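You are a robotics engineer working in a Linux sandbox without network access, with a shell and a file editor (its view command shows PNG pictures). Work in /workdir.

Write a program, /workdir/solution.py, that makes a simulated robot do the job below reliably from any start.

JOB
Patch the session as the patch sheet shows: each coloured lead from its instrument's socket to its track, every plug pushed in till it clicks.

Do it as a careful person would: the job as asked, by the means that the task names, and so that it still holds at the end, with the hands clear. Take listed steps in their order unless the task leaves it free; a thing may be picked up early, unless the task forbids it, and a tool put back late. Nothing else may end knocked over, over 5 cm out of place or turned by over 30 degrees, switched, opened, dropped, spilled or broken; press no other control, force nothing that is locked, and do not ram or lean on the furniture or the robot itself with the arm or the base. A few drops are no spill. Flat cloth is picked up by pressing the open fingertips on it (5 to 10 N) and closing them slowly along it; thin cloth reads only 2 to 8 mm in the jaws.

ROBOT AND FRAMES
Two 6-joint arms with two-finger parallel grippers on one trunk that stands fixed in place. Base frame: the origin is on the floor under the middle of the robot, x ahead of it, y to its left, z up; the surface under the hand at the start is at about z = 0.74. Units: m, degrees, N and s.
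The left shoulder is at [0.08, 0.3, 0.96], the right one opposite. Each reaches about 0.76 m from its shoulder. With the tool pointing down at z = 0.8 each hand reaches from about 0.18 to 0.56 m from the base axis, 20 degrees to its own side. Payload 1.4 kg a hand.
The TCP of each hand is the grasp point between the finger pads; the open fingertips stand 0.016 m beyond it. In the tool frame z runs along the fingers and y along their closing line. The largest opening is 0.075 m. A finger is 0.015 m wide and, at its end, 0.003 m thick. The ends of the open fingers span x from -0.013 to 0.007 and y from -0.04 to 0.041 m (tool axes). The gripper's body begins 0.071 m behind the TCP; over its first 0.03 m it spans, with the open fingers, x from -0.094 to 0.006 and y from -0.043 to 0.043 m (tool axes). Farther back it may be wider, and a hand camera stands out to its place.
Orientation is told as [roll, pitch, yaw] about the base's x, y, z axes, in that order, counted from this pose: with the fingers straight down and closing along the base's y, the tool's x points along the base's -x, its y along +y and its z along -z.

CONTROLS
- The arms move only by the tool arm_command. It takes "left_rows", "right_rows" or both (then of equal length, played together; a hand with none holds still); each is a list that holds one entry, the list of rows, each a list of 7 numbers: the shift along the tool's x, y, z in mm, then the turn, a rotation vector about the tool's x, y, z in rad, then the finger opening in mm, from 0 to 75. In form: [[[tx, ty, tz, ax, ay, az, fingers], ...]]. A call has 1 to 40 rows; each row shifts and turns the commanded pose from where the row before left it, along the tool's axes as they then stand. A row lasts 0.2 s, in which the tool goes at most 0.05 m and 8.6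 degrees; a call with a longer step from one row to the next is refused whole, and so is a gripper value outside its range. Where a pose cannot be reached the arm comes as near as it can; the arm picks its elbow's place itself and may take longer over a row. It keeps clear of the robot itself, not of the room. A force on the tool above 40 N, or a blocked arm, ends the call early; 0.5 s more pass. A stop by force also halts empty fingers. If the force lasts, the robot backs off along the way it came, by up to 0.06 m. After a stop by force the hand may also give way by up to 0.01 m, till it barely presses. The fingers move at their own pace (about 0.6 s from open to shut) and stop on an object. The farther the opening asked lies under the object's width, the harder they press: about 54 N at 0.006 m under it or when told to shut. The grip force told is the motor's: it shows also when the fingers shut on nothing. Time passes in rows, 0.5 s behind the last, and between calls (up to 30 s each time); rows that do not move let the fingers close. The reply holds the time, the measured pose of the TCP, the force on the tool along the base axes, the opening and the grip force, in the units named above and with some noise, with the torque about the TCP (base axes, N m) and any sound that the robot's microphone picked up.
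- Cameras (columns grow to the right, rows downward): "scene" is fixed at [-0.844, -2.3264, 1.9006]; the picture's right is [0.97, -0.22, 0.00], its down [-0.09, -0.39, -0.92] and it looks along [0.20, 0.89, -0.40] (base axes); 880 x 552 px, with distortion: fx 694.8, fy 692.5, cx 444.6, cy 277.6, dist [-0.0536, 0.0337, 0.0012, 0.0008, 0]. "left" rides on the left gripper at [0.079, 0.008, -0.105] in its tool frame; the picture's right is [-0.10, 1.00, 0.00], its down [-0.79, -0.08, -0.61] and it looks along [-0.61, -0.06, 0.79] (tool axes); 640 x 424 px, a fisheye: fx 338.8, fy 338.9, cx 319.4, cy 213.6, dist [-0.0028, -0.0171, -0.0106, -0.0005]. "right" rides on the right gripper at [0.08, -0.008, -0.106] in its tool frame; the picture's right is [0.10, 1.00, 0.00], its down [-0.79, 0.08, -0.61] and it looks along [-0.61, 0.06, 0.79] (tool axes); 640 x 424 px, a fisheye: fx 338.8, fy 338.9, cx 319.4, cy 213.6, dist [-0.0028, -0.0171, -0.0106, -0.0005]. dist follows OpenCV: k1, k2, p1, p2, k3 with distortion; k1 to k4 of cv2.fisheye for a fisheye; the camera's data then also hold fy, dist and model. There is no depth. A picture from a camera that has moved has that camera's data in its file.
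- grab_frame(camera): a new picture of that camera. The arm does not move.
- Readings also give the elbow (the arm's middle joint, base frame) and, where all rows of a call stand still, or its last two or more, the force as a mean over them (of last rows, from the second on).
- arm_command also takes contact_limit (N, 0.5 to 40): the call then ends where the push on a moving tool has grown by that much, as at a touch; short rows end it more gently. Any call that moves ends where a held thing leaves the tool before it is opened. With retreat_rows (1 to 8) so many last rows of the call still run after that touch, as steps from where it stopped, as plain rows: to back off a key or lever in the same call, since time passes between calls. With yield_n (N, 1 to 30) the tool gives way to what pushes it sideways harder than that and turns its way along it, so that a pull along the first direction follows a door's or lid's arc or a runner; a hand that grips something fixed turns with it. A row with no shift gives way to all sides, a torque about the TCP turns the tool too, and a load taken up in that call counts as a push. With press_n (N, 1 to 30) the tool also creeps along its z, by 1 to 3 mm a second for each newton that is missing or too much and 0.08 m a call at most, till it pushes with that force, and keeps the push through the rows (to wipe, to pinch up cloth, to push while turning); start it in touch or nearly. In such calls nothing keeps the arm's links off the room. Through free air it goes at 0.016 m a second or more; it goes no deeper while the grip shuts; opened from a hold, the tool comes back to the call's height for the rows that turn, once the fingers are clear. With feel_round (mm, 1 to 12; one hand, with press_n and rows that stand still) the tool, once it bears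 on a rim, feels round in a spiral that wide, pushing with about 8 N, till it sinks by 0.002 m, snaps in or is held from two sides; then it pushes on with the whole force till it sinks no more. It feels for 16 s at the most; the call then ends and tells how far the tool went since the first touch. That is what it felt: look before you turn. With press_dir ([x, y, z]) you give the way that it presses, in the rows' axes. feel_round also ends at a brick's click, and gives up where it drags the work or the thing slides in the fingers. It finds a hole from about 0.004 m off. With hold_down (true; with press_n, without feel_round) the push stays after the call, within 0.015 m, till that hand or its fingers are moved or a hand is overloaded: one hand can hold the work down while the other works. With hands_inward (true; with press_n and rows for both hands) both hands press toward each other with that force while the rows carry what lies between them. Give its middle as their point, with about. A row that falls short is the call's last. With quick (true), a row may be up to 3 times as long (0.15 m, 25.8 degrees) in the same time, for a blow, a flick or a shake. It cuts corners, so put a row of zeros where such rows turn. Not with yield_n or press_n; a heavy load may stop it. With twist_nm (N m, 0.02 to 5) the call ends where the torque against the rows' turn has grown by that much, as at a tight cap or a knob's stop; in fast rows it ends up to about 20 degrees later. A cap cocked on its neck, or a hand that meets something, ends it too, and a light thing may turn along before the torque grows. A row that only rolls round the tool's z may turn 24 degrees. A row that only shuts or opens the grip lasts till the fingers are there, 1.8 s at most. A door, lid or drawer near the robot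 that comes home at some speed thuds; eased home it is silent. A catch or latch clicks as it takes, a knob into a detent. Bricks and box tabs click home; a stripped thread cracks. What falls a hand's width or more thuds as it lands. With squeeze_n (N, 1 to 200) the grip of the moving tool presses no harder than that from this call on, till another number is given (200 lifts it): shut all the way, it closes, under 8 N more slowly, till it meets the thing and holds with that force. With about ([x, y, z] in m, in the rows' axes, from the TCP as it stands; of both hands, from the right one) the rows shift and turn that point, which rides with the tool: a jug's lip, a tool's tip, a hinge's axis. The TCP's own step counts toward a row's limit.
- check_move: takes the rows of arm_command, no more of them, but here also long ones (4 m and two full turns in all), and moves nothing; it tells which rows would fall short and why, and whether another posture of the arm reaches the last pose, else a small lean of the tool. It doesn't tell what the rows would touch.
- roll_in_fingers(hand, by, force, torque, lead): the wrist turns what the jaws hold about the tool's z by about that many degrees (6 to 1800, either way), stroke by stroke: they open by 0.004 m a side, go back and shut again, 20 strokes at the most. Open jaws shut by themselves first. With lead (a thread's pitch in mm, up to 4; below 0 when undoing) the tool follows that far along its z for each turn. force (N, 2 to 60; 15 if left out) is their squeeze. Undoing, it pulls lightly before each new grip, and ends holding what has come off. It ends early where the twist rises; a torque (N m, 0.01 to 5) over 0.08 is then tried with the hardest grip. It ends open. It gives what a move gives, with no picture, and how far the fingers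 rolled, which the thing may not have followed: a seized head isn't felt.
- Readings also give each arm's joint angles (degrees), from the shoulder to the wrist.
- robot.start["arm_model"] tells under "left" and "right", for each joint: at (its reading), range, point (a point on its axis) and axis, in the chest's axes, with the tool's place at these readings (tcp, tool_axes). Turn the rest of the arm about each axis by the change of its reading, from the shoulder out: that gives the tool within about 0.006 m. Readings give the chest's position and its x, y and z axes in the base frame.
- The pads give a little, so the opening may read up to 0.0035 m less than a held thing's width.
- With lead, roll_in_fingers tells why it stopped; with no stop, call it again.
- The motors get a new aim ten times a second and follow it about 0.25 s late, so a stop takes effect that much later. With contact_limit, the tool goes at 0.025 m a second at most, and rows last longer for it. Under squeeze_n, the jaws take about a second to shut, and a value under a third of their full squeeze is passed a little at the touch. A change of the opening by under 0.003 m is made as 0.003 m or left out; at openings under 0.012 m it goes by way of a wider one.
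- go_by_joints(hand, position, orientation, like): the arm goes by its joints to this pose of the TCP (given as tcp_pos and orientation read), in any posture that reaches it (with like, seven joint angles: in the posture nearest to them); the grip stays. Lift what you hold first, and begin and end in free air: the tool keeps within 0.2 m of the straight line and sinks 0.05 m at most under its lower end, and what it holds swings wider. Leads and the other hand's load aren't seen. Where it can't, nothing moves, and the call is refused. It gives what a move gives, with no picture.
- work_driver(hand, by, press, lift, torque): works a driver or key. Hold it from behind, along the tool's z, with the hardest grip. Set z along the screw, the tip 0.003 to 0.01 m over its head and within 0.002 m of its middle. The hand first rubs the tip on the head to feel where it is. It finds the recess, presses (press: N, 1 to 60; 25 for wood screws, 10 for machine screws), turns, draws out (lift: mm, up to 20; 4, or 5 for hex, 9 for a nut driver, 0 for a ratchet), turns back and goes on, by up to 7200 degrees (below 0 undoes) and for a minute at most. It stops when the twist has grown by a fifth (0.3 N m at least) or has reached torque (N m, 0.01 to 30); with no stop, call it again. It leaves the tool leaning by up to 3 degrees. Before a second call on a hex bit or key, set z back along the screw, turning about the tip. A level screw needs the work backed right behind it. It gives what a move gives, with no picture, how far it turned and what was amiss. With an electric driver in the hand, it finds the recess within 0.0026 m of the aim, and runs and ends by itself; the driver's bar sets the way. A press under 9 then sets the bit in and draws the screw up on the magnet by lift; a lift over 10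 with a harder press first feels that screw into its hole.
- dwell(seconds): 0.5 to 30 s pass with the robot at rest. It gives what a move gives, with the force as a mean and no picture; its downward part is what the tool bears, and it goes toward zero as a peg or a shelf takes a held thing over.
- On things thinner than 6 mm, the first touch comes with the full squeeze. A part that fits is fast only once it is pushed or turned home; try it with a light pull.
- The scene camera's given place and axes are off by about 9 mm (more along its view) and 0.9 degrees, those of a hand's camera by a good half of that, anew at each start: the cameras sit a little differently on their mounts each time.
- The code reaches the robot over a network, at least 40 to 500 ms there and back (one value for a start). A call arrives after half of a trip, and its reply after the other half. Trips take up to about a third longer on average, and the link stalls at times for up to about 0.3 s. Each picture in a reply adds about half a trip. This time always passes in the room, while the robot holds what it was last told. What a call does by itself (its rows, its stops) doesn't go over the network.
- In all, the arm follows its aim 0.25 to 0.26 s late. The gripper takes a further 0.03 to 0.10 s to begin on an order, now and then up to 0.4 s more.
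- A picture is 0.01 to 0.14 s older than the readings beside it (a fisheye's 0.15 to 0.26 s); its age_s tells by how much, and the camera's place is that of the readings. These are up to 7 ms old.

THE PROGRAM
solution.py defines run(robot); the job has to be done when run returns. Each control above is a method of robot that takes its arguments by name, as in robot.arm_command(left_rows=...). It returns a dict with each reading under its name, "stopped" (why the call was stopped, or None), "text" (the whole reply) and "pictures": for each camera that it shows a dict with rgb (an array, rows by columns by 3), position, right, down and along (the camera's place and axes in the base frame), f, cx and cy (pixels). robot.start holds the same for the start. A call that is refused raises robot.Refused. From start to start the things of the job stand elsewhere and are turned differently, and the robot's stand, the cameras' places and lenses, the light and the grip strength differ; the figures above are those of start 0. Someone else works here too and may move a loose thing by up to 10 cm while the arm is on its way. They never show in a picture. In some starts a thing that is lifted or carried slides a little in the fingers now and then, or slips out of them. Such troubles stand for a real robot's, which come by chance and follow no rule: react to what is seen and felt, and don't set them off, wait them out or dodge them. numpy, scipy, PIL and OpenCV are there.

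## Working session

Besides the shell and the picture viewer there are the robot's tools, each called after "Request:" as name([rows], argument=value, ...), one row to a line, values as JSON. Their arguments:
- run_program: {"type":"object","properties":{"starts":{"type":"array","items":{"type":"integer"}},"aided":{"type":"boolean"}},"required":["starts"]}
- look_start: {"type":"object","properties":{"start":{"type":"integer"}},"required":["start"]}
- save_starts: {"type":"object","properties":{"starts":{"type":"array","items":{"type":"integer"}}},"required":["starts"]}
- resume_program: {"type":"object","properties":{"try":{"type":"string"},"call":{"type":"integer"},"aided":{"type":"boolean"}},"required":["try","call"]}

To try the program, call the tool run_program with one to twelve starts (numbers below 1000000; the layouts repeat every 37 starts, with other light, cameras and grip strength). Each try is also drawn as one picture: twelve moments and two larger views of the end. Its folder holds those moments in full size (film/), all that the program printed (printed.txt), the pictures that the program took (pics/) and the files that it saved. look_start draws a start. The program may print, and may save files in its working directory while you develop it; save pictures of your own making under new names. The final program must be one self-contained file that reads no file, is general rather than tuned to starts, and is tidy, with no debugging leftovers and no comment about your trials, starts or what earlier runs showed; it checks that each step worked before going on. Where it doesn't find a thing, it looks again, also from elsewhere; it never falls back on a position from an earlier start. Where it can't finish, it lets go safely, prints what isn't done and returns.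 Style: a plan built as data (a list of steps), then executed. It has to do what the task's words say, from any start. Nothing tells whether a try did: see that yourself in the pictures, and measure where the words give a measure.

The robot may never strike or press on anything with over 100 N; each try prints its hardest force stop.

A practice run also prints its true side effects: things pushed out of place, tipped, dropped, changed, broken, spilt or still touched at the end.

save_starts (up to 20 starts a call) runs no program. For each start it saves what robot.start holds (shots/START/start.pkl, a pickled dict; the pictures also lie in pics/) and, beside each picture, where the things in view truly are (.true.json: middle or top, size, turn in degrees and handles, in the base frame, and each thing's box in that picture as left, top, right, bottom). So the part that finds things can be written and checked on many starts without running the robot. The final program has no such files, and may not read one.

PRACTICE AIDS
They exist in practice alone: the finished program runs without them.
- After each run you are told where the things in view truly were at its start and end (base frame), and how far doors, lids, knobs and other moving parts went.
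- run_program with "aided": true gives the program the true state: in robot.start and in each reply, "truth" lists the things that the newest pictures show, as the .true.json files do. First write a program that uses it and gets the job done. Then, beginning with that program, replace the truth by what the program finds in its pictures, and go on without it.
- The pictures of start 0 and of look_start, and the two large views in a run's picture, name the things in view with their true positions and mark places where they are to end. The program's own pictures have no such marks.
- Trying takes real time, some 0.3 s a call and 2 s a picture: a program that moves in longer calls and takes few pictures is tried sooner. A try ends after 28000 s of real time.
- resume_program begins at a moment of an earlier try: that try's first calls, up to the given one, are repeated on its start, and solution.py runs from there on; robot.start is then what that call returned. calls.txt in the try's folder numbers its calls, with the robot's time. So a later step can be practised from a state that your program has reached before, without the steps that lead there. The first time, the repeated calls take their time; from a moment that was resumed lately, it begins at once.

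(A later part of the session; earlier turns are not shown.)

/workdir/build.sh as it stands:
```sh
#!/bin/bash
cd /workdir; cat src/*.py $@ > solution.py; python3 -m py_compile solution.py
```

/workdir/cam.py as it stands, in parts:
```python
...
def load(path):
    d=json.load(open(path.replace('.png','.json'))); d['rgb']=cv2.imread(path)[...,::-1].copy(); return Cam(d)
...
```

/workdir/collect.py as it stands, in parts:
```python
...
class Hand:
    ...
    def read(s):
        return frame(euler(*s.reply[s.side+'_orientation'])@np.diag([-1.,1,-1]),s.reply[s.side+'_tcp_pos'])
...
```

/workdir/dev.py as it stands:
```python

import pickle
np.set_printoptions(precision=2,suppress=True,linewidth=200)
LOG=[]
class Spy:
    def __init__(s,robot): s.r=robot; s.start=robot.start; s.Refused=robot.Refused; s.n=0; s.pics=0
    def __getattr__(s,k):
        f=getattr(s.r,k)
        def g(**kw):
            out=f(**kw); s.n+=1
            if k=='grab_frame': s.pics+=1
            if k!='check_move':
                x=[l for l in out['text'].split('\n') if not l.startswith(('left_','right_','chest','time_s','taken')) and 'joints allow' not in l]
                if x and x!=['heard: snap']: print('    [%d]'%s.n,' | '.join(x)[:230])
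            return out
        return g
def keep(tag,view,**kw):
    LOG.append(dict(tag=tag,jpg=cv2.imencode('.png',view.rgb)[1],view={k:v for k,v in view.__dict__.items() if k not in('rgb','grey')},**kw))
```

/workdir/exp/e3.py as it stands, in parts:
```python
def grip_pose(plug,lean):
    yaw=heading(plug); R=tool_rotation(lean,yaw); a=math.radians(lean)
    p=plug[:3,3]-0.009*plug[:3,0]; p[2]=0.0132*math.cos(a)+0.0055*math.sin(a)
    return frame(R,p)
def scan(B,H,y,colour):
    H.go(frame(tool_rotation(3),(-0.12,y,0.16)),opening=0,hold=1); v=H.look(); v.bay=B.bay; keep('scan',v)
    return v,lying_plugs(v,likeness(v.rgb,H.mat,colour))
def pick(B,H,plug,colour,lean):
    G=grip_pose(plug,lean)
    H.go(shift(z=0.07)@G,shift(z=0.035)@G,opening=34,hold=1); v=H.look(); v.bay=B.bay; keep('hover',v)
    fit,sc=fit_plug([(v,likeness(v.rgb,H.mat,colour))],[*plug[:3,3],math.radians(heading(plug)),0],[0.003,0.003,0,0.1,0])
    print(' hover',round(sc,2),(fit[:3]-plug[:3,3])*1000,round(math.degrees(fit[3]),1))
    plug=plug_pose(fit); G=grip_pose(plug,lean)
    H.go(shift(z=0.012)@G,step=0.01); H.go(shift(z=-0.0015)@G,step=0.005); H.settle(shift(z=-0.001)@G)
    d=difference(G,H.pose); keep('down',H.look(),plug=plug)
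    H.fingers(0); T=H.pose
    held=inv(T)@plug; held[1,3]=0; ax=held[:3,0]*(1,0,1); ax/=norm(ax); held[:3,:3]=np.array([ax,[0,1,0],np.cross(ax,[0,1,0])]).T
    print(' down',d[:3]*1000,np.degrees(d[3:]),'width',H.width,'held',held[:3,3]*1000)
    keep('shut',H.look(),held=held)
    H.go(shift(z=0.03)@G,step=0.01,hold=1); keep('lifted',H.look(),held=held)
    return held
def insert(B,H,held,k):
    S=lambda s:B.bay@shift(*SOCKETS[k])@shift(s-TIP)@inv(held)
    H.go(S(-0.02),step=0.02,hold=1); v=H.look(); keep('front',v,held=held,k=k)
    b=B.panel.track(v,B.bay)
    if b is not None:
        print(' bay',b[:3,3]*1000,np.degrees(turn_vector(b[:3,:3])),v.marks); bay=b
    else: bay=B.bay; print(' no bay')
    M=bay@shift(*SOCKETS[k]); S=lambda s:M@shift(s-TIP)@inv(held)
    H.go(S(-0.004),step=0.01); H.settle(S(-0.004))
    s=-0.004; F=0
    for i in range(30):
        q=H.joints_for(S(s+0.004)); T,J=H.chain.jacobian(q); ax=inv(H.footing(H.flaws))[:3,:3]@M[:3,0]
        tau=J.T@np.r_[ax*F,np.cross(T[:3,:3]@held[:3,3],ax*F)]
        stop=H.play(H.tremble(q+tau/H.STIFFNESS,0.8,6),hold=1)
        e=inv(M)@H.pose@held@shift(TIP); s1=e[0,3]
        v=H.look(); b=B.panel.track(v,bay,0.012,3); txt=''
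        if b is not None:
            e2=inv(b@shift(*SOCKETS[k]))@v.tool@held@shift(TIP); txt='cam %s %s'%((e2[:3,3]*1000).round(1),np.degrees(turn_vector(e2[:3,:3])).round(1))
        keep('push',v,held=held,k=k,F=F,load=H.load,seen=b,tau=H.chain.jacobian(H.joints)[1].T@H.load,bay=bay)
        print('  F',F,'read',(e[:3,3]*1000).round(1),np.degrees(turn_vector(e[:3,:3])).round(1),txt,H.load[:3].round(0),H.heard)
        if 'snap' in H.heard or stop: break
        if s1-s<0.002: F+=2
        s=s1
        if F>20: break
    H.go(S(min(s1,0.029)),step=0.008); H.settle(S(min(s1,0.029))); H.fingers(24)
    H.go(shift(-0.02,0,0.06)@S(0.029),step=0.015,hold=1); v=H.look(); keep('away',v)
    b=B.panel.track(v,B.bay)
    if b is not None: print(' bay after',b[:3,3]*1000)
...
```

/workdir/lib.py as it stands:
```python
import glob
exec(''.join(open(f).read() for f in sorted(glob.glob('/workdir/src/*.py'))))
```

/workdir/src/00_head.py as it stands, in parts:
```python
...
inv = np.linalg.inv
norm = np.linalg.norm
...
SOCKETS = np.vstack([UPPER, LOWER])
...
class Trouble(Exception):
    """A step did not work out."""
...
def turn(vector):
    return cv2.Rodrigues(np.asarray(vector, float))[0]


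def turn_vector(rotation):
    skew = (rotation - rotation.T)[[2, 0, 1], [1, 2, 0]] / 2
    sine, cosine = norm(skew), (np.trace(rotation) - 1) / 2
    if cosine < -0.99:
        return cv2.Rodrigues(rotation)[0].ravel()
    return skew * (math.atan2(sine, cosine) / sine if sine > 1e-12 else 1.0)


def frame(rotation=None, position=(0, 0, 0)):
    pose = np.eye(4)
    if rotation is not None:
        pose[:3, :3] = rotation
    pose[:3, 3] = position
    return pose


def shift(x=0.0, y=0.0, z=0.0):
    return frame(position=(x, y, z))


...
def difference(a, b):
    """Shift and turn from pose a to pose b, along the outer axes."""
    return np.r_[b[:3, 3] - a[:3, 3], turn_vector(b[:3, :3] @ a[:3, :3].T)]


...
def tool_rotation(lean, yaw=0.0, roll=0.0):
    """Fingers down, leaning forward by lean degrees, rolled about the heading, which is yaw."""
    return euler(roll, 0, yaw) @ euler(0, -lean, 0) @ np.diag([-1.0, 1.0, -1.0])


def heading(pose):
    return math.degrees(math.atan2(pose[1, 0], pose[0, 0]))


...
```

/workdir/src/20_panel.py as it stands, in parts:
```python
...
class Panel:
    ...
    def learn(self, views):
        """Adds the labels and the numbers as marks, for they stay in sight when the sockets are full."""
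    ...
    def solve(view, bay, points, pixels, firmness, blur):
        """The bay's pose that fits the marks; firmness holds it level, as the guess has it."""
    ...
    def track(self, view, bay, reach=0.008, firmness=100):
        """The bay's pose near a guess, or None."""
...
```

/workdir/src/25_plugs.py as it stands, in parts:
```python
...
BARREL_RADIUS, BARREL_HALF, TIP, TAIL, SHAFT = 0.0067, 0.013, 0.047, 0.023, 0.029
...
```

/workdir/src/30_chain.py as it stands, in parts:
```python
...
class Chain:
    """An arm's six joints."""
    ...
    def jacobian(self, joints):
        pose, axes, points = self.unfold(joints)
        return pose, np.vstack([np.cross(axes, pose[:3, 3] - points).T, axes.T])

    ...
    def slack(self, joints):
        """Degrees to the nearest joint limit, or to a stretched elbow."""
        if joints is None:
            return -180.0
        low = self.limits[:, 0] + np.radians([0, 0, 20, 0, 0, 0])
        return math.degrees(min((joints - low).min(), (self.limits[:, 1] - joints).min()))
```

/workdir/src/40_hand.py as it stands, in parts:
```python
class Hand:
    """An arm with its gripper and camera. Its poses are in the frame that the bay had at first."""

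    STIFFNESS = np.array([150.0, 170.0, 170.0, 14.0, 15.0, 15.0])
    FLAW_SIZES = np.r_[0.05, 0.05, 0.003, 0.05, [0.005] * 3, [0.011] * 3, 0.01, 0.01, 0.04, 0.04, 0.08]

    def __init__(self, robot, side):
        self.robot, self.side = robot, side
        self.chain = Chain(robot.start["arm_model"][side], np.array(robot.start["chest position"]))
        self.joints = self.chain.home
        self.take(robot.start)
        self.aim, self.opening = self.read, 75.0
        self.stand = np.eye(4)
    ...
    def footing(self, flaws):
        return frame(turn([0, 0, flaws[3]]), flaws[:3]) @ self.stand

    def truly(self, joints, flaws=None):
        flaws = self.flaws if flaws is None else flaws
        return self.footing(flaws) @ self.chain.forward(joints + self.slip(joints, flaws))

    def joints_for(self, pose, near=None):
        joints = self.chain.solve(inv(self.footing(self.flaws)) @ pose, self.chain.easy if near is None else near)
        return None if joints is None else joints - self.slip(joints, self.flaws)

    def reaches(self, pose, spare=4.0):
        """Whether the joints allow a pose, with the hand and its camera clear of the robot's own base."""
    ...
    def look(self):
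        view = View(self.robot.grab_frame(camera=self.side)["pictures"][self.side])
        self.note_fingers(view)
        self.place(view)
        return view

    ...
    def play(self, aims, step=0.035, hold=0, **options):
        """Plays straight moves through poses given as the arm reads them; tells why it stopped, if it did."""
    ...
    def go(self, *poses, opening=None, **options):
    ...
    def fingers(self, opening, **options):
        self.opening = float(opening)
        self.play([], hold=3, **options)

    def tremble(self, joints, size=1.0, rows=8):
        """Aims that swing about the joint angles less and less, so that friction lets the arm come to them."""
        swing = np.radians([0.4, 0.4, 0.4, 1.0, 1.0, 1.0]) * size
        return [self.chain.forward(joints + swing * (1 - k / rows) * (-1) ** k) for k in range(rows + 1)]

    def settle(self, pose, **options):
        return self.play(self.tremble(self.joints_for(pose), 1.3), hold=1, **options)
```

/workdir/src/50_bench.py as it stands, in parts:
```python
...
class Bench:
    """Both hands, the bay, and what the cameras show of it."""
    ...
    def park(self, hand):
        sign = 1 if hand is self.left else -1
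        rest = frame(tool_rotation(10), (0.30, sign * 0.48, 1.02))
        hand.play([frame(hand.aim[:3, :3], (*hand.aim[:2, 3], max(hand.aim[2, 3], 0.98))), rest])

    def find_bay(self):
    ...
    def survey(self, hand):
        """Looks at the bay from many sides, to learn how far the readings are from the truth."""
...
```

```bash
cd /workdir && head -62 runs/012_start3/printed.txt | cut -c1-190
```

```text
right [2.2 2.6 1.9 3.6 1.8 2.7 3.1 2.1 3.8 2. ] [ 0.1  0.4 -0.2 -1.5 -0.1 -0.  -0.5 -0.9  0.8 -0.6 -0.6 -0.3  0.7  1.2 -1.2] 6
41 [181. 164. 141.]
white 14 [(np.float32(0.52), array([ -70., -148.]), -1)]
 hover 0.69 [ 0.64 -0.54  0.  ] 1.8
 down [ 2.11 -0.7   1.03] [-0.14 -0.51 -0.02] width 0.0131 held [-0.29  0.   10.58]
 bay [-0.29  0.71  0.35] [-0.29 -0.25  0.22] 29
  F 0 read [-1.   0.6 -0.3] [-0.1  0.3  0. ] cam [-1.6  1.1  0.3] [-0.2  0.2 -0.1] [-1.  0.  0.] 
  F 0 read [ 3.1  0.1 -0.4] [-0.3  0.4  0. ] cam [3.2 0.9 0.2] [-0.3  0.2 -0. ] [ 0.  0. -0.] 
  F 0 read [ 2.9  0.1 -3.7] [-0.2  0.9  0. ] cam [ 2.5  0.5 -3.4] [-0.3  0.9 -0.1] [ 1. -0. -1.] 
  F 2 read [ 7.3 -0.2 -0.2] [-0.3  0.1 -0. ] cam [ 6.7 -0.5 -0.1] [-0.4  0.1 -0.1] [-1. -0. -2.] 
  F 2 read [10.8 -0.3 -0. ] [-0.3  0.3  0. ] cam [ 9.9 -0.8  0.3] [-0.5  0.3 -0.2] [-1.  0. -1.] 
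  F 2 read [14.3 -1.1 -0.1] [-0.2  0.5 -0.2] cam [13.8 -0.6 -0.1] [-0.4  0.5 -0.3] [-3.  0.  1.] 
  F 2 read [16.8 -0.5 -0.6] [-0.4  1.1 -0.2] cam [15.8 -0.9 -0.1] [-0.6  0.9 -0.4] [-2. -0.  2.] 
  F 2 read [17.6 -0.8 -0.4] [-0.3  0.8 -0.3] cam [17.1 -0.7 -0.2] [-0.5  0.8 -0.3] [-4. -0.  1.] 
  F 4 read [20.3 -0.1 -0.1] [-0.2  0.7 -0.1] cam [19.2 -0.6 -0.3] [-0.4  0.8 -0.2] [-4.  0.  1.] 
  F 4 read [22.  -0.5 -0.1] [-0.1  0.9 -0.2] cam [20.5 -0.9 -0.3] [-0.4  1.  -0.5] [-6.  0.  1.] 
  F 6 read [23.3  0.4 -0.1] [-0.4  1.  -0.2] cam [21.3 -0.7 -0.6] [-0.6  1.1 -0.4] [-8.  0.  2.] 
  F 8 read [24.8  0.8 -0.1] [-0.3  1.2 -0.2] cam [21.9 -0.7 -1. ] [-0.6  1.5 -0.4] [-12.  -0.   3.] 
  F 10 read [25.7  0.5  0.4] [ 0.1  1.2 -0.2] cam [22.3 -0.7 -1.2] [-0.2  1.7 -0.4] [-12.  -0.  -1.] 
  F 12 read [26.9  1.1  0.8] [ 0.   1.1 -0. ] cam [22.4 -0.9 -1.3] [-0.3  1.7 -0.4] [-13.   1.   2.] 
  F 14 read [34.6  0.1  3.1] [-0.8  0.2  0.3] cam [23.3 -1.  -0.5] [-1.2  0.9 -1.1] [ -7.  -2. -11.] 
  F 14 read [35.6 -0.2  0.7] [-0.6  1.5  0.2] cam [23.6 -1.4 -1.5] [-1.   2.3 -1.2] [-14.   0.  -2.] 
  F 16 read [37.7  0.   1.6] [-0.6  1.3  0.3] cam [24.8 -1.3 -1.5] [-1.1  2.3 -1.2] [-16.   0.  -3.] 
  F 16 read [43.9 -1.1  2.5] [-1.4  0.5  0.7]  [-14.   0.  -2.] 
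  F 16 read [56.5 -2.7  8.3] [-2.2 -1.1  1.4]  [-10.  -2.  -7.] 
  F 16 read [68.6 -4.3 10.2] [-2.9 -1.   1.8]  [-14.  -2.   3.] 
  F 16 read [70.2 -3.9  6.5] [-2.6  1.6  1.5]  [-23.  -3.  12.] 
  F 18 read [71.4 -3.7  6.7] [-2.5  1.5  1.7]  [-25.  -2.  13.] 
  F 20 read [96.3 -6.8 20.2] [-3.7 -4.2  1.9]  [-12.  -4.  -5.] 
  F 20 read [121.6  -8.7  22.5] [-4.  -4.3  1.9]  [-17.  -4.  -2.] 
  F 20 read [150.4  -8.4  25.8] [-4.2 -5.5  2.1]  [-14.  -4.  -1.] 
    [88] stopped in row 5 (right hand): the held thing left the tool; the commanded pose is now the measured one
  F 20 read [182.4 -27.6  33.4] [-6.3 -6.2 -2.5]  [ 0. -0.  0.] 
white 7 []
green 13 [(np.float32(0.58), array([-72., -92.]), 0), (np.float32(0.56), array([-72., -48.]), 0)]
 hover 0.68 [-1.41  0.39  0.  ] 0.4
 down [ 8.12 -0.06  0.02] [ 0.63 -2.08  0.35] width 0.0131 held [5.52 0.   5.19]
 no bay
  F 0 read [6.2 2.3 0.6] [ 0.8 -1.6  0.5]  [ 1. -1. -1.] 
  F 0 read [17.6  2.1  1.6] [ 0.7 -1.6  0.5]  [ 0.  1. -1.] 
  F 0 read [27.1  3.7  1.4] [ 0.7 -1.7  0.7]  [ 0.  0. -2.] 
  F 0 read [38.   3.7  2.8] [ 0.6 -1.7  0.7]  [0. 0. 1.] 
  F 0 read [48.   3.4  2.6] [ 0.8 -1.7  0.6]  [-1. -1. -0.] 
  F 0 read [58.9  3.6  3.3] [ 0.9 -1.7  0.7]  [ 1. -0.  0.] 
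  F 0 read [68.8  2.9  2.6] [ 0.7 -1.5  0.6]  [ 0. -0.  0.] 
  F 0 read [79.3  3.5  3.1] [ 0.8 -1.8  0.6]  [-1.  0. -0.] 
  F 0 read [90.   3.6  3.7] [ 0.8 -1.7  0.5]  [-0.  0. -1.] 
  F 0 read [100.9   3.5   4.3] [ 0.8 -1.6  0.5]  [-0. -1. -0.] 
  F 0 read [111.9   3.6   4.6] [ 0.6 -1.7  0.7]  [-0.  0.  0.] 
  F 0 read [114.3   2.2  -1.3] [0.6 0.3 0.3]  [-2. -1. -1.] 
  F 0 read [115.1   1.4  -2.7] [0.4 0.8 0.2]  [-1. -0. -1.] 
  F 2 read [116.    0.3  -1.8] [0.2 1.  0.1]  [-4. -1.  1.] 
  F 4 read [116.7   0.6  -1.5] [ 0.1  0.8 -0. ]  [-5. -1. -0.] 
  F 6 read [117.9  -0.8   0.1] [ 0.1  0.8 -0.2]  [-9. -1. -1.] 
  F 8 read [119.1  -1.4   1.1] [ 0.   1.  -0.2]  [-11.  -2.   2.] 
  F 10 read [120.2  -2.3   1.6] [-0.6  1.  -0.6]  [-11.  -1.  -1.] 
  F 12 read [121.   -2.7   2.2] [-0.4  1.3 -0.7]  [-15.  -2.  -2.] 
  F 14 read [122.1  -3.1   2.9] [-0.3  1.  -0.7]  [-14.  -3.   0.] 
  F 16 read [128.4  -5.8   6.7] [-0.8 -0.1 -1.2]  [-19.  -2.  -0.] 
  F 16 read [134.9  -9.1   8.9] [-1.7 -0.2 -1.6]  [-16.  -3.  -1.] 
  F 16 read [142.6 -11.4  11.1] [-2.1 -0.7 -2. ]  [-19.  -3.   3.] 
  F 16 read [151.1 -15.5  12.8] [-2.6 -0.9 -2.6]  [-18.  -4.  -2.] 
```

View /workdir/runs/012_start3/film.png

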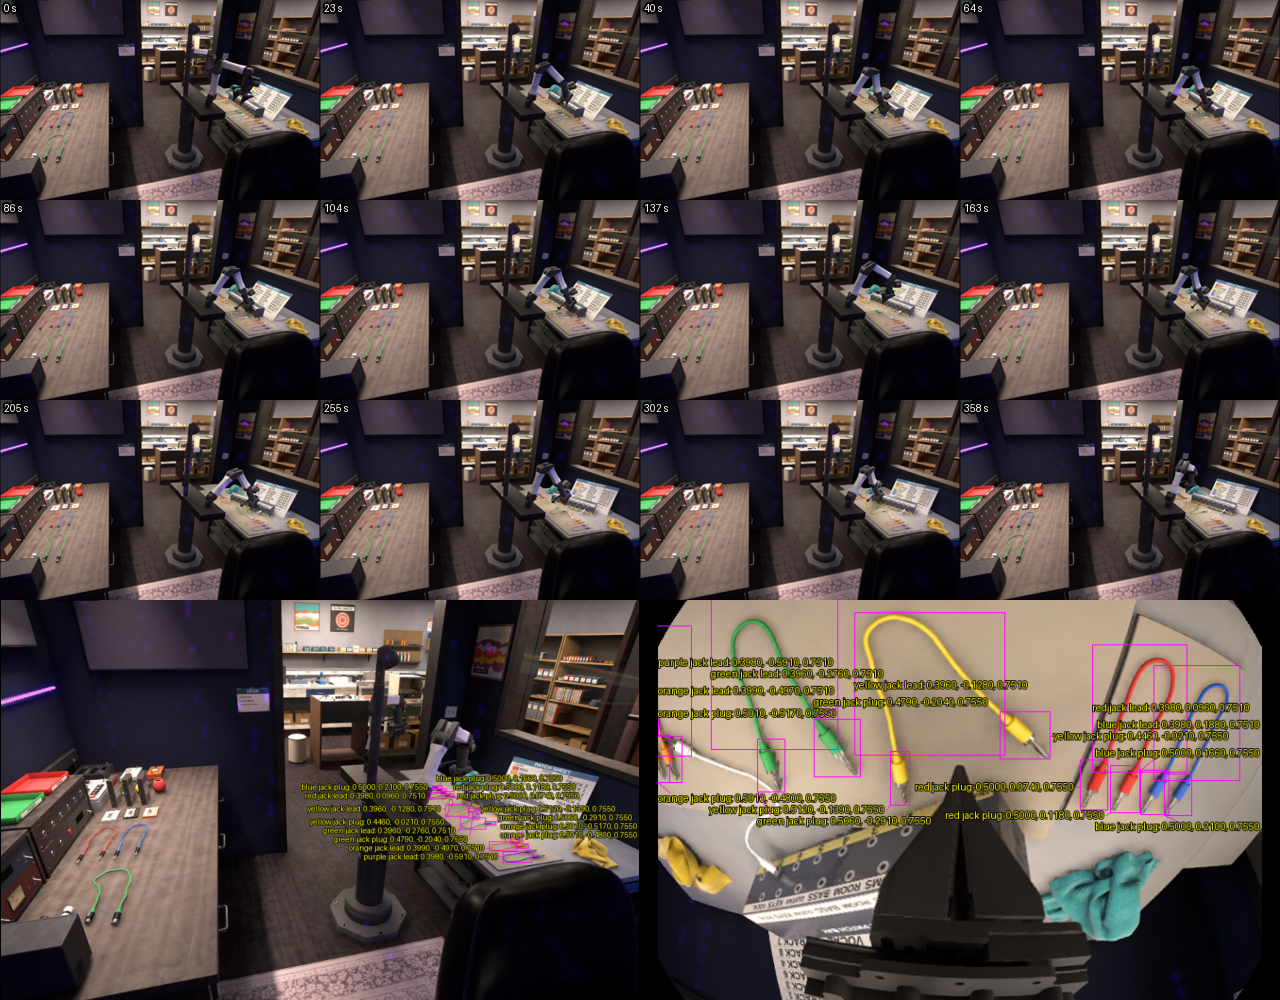

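```bash
cd /workdir && cat > a11.py <<'E'
from lib import *
import pickle
np.set_printoptions(precision=2,suppress=True,linewidth=200)
LOG,mat,mount=pickle.load(open('runs/012_start3/out.pkl','rb'))
st=pickle.load(open('shots/3/start.pkl','rb'))
ch=Chain(st['arm_model']['right'],np.array(st['chest position']))
A=[];Y=[]
for e in [e for e in LOG if e['tag']=='push'][:14]:
    T=e['view']['tool']; Tt=e['bay']@inv(e['seen'])@T
    d=difference(T,Tt); J=ch.jacobian(e['view']['joints'])[1]
    tau=J.T@e['load']
    print(e['F'],d[:3]*1000,np.degrees(d[3:]),'dq',np.degrees(np.linalg.solve(J,d)),'tau',tau)
    W=np.array([1000]*3+[200]*3)
    A.append(np.c_[J[:,:3]@tau[:3],J[:,3:]@tau[3:],np.eye(6)]*W[:,None]); Y.append(d*W)
x=np.linalg.lstsq(np.vstack(A),np.concatenate(Y),rcond=None); print(x[0][:2]*1000,(x[1]/len(Y)/6)**.5)
print(st['arm_model']['left'])
L=Chain(st['arm_model']['left'],np.array(st['chest position']))
for lean in (0,20,35,50,65,80):
    s=''
    for x in (0.42,0.47,0.52,0.58):
        best=None
        for y in np.arange(0.2,-0.5,-0.005):
            yaw=math.degrees(math.atan2(y-0.3,x-0.06))
            q=L.solve(frame(tool_rotation(lean,yaw),(x,y,0.86)),np.radians([yaw,40,60,20,90,0]))
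            if L.slack(q)>2: best=y
        s+=f' x{x}: {best:.3f}' if best is not None else ' none'
    print(lean,s)
E
python3 a11.py
```

```text
0 [-0.42  0.58  0.44] [-0.08 -0.09 -0.11] dq [ 0.14 -0.2   0.23 -0.15  0.2   0.16] tau [-0.01  0.22  0.57  0.3  -0.01  0.03]
0 [-0.05  0.55  0.26] [-0.04 -0.17 -0.02] dq [ 0.1  -0.12  0.22 -0.29  0.09  0.09] tau [ 0.05 -0.07 -0.17 -0.11 -0.02 -0.03]
0 [-0.72  0.28  0.12] [-0.14 -0.03 -0.13] dq [ 0.12 -0.17  0.26 -0.16  0.26  0.11] tau [-0.02  0.12 -0.17 -0.11  0.03  0.01]
2 [-0.8   0.01 -0.28] [-0.14 -0.03 -0.14] dq [ 0.07 -0.1   0.29 -0.25  0.24  0.08] tau [-0.25  0.79  0.81  0.43  0.12  0.04]
2 [-1.26 -0.13  0.15] [-0.21 -0.04 -0.23] dq [ 0.08 -0.26  0.41 -0.23  0.36  0.13] tau [-0.03  0.68  0.75  0.4   0.02  0.  ]
2 [-0.79  0.42 -0.01] [-0.18 -0.   -0.06] dq [ 0.14 -0.15  0.26 -0.14  0.26  0.05] tau [-0.06  0.17  0.9   0.5   0.01 -0.04]
2 [-1.2  -0.34  0.29] [-0.21 -0.05 -0.22] dq [ 0.04 -0.28  0.39 -0.21  0.32  0.09] tau [-0.18 -0.51  0.32  0.23  0.02  0.02]
2 [-0.95 -0.17  0.17] [-0.21 -0.1  -0.13] dq [ 0.06 -0.23  0.38 -0.29  0.27  0.03] tau [-0.32  0.02  1.02  0.6   0.11 -0.01]
4 [-1.46 -0.24 -0.29] [-0.22  0.05 -0.15] dq [ 0.05 -0.19  0.38 -0.17  0.3   0.02] tau [-0.25  0.23  1.34  0.79  0.1   0.02]
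4 [-1.88  0.06 -0.19] [-0.26  0.06 -0.19] dq [ 0.11 -0.29  0.5  -0.21  0.39  0.08] tau [-0.29  0.52  1.99  1.08  0.09 -0.02]
6 [-2.23 -0.84 -0.33] [-0.25  0.17 -0.23] dq [-0.03 -0.27  0.43 -0.04  0.35 -0.01] tau [-0.19  0.28  2.44  1.41  0.    0.03]
8 [-2.87 -1.52 -0.48] [-0.31  0.3  -0.28] dq [-0.11 -0.3   0.45  0.11  0.38 -0.08] tau [-0.66  0.5   3.73  2.13  0.16  0.01]
10 [-3.68 -1.05 -1.47] [-0.35  0.45 -0.25] dq [-0.03 -0.24  0.58  0.05  0.47 -0.08] tau [-0.59  2.28  4.88  2.65  0.22 -0.04]
12 [-4.55 -1.64 -1.43] [-0.44  0.6  -0.38] dq [-0.08 -0.34  0.64  0.24  0.61 -0.08] tau [-0.13  1.18  4.5   2.55 -0.04  0.05]
[0.64 2.57] [0.45]
{'at': [0.05, 4.63, 0.0, 91.86, 83.61, 89.79, -0.08], 'range': [[-148.0, 173.0], [-88.0, 118.0], [0.0, 0.0], [2.0, 175.0], [-88.0, 88.0], [2.0, 178.0], [-118.0, 118.0]], 'point': [[0.06, 0.3, -0.0409], [0.08, 0.3, 0.0], [0.08, 0.3, 0.0], [0.1013, 0.2999, 0.2631], [0.3515, 0.2997, 0.295], [0.3909, 0.2997, 0.221], [0.3513, 0.2996, 0.1857]], 'axis': [[0.0, 0.0, -1.0], [0.0009, 1.0, 0.0], [0.0, 0.0, 0.0], [0.0009, 1.0, 0.0], [0.0009, 1.0, 0.0], [1.0, -0.0009, -0.0018], [0.0018, 0.0036, 1.0]], 'slides': [False, False, False, False, False, False, False], 'tcp': [0.3071, 0.2992, 0.0548], 'tool_axes': [[-1.0, 0.0023, 0.0018], [0.0023, 1.0, -0.0036], [-0.0018, -0.0036, -1.0]]}
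0  x0.42: -0.000 x0.47: 0.075 none none
20  x0.42: -0.120 x0.47: -0.070 x0.52: -0.010 x0.58: 0.105
35  x0.42: -0.205 x0.47: -0.165 x0.52: -0.115 x0.58: -0.040
50  x0.42: -0.275 x0.47: -0.245 x0.52: -0.200 x0.58: -0.140
65  x0.42: -0.335 x0.47: -0.305 x0.52: -0.265 x0.58: -0.210
80  x0.42: -0.370 x0.47: -0.340 x0.52: -0.305 x0.58: -0.255
```

```bash
cd /workdir && python3 - <<'E'
s=open('src/40_hand.py').read()
s=s.replace('''    FLAW_SIZES =''','''    FLEX = np.array([0.0007] * 3 + [0.003] * 3)
    FLAW_SIZES =''')
s=s.replace('''    def settle(self, pose, **options):
        return self.play(self.tremble(self.joints_for(pose), 1.3), hold=1, **options)
''','''    def settle(self, pose):
        """Comes to a pose in free air as exactly as the arm can."""
        for _ in range(3):
            stop = self.play(self.tremble(self.joints_for(pose), 1.3), hold=1)
            error = difference(self.aim, self.read)
            if stop or (norm(error[:3]) < 0.0022 and norm(error[3:]) < 0.012):
                return stop
            self.aim = self.read
        return None

    def strained(self):
        """The tool's pose, with the bending of the links under the present load."""
        return self.truly(self.joints + self.FLEX * (self.chain.jacobian(self.joints)[1].T @ self.load))

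    def pressing(self, pose, force, point):
        """The joints' aims that hold the tool at a pose while it presses with a force at a point of the tool."""
        joints = self.joints_for(pose, self.joints)
        if joints is None:
            raise Trouble(f"the {self.side} arm does not reach that far")
        tool, jacobian = self.chain.jacobian(joints)
        force = self.footing(self.flaws)[:3, :3].T @ force
        torques = jacobian.T @ np.r_[force, np.cross(tool[:3, :3] @ point, force)]
        return joints + torques * (1 / self.STIFFNESS + self.FLEX)
''')
open('src/40_hand.py','w').write(s)
s=open('exp/e3.py').read()
a=s.index('    s=-0.004; F=0'); 
s=s[:a]+'''    s=-0.004; F=0; txt=''; Fm=0
    for i in range(34):
        lead=0.004 if s<0.016 else 0.002
        qc=H.pressing(S(s+lead),M[:3,0]*F,held[:3,3])
        stop=H.play(H.tremble(qc,0.7,6),hold=2)
        e=inv(M)@H.strained()@held@shift(TIP); s1=e[0,3]
        LOG.append(dict(tag='k',dq=qc-H.joints,tau=H.chain.jacobian(H.joints)[1].T@H.load))
        txt+='\\n  F %d %s %s %s %s'%(F,(e[:3,3]*1000).round(1),np.degrees(turn_vector(e[:3,:3])).round(1),H.load[:3].round(0),H.heard)
        if 'snap' in H.heard or stop or s1>0.033: break
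        if s1-s<0.002: F+=2 if F<10 else 1
        s=s1
        if F>22: break
    print('\\n'.join(txt.split('\\n')[-7:]))
    v=H.look(); b=B.panel.track(v,bay,0.014,3); keep('end',v,held=held,k=k)
    if b is not None:
        e2=inv(b@shift(*SOCKETS[k]))@v.tool@held@shift(TIP); print('  cam %s %s'%((e2[:3,3]*1000).round(1),np.degrees(turn_vector(e2[:3,:3])).round(1)))
    H.go(S(s1),step=0.008); H.play(H.tremble(H.joints_for(S(s1)))); H.fingers(24)
    H.go(shift(-0.02,0,0.06)@S(0.029),step=0.015,hold=1); v=H.look(); keep('away',v)
    b=B.panel.track(v,B.bay,0.014)
    if b is not None:
        print(' bay after',b[:3,3]*1000,round(heading(b),1)); B.bay=frame(turn([0,0,math.radians(heading(b))]),(*b[:2,3],0))
def run(robot):
    B=Bench(Spy(robot)); R=B.right; B.park(B.left); B.find_bay(); B.survey(R); B.panel.learn(R.sightings)
    try:
        for colour,y,jobs in (('green',-0.06,(11,4)),):
            for k in jobs:
                v,P=scan(B,R,y,colour); P=[p for p in P if p[0]>0.4]
                print(colour,k,[(round(float(s),2),*(p[:2,3]*1000).round().tolist(),round(heading(p))) for s,p in P])
                P=[p for s,p in P if k>7 or p[1,3]<-0.02]
                P=[p for p in P if R.reaches(grip_pose(p,36 if k>7 else 30))]
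                if not P: continue
                plug=min(P,key=lambda p:abs(p[1,3]-SOCKETS[k,1]))
                held=pick(B,R,plug,colour,36 if k>7 else 30)
                if R.width>0.011: insert(B,R,held,k)
    finally:
        pickle.dump((LOG,R.mat,R.mount),open('out.pkl','wb'))
'''
s=s.replace("H.go(shift(z=0.012)@G,step=0.01); H.go(shift(z=-0.0015)@G,step=0.005); H.settle(shift(z=-0.001)@G)","H.go(shift(z=0.012)@G,step=0.01); H.settle(shift(z=0.010)@G); H.go(shift(z=-0.0025)@G,step=0.005); H.play(H.tremble(H.joints_for(shift(z=-0.0015)@G),0.7,6),hold=1)")
open('exp/e4.py','w').write(s)
E
./build.sh dev.py exp/e4.py
```

```text
(no output)
```

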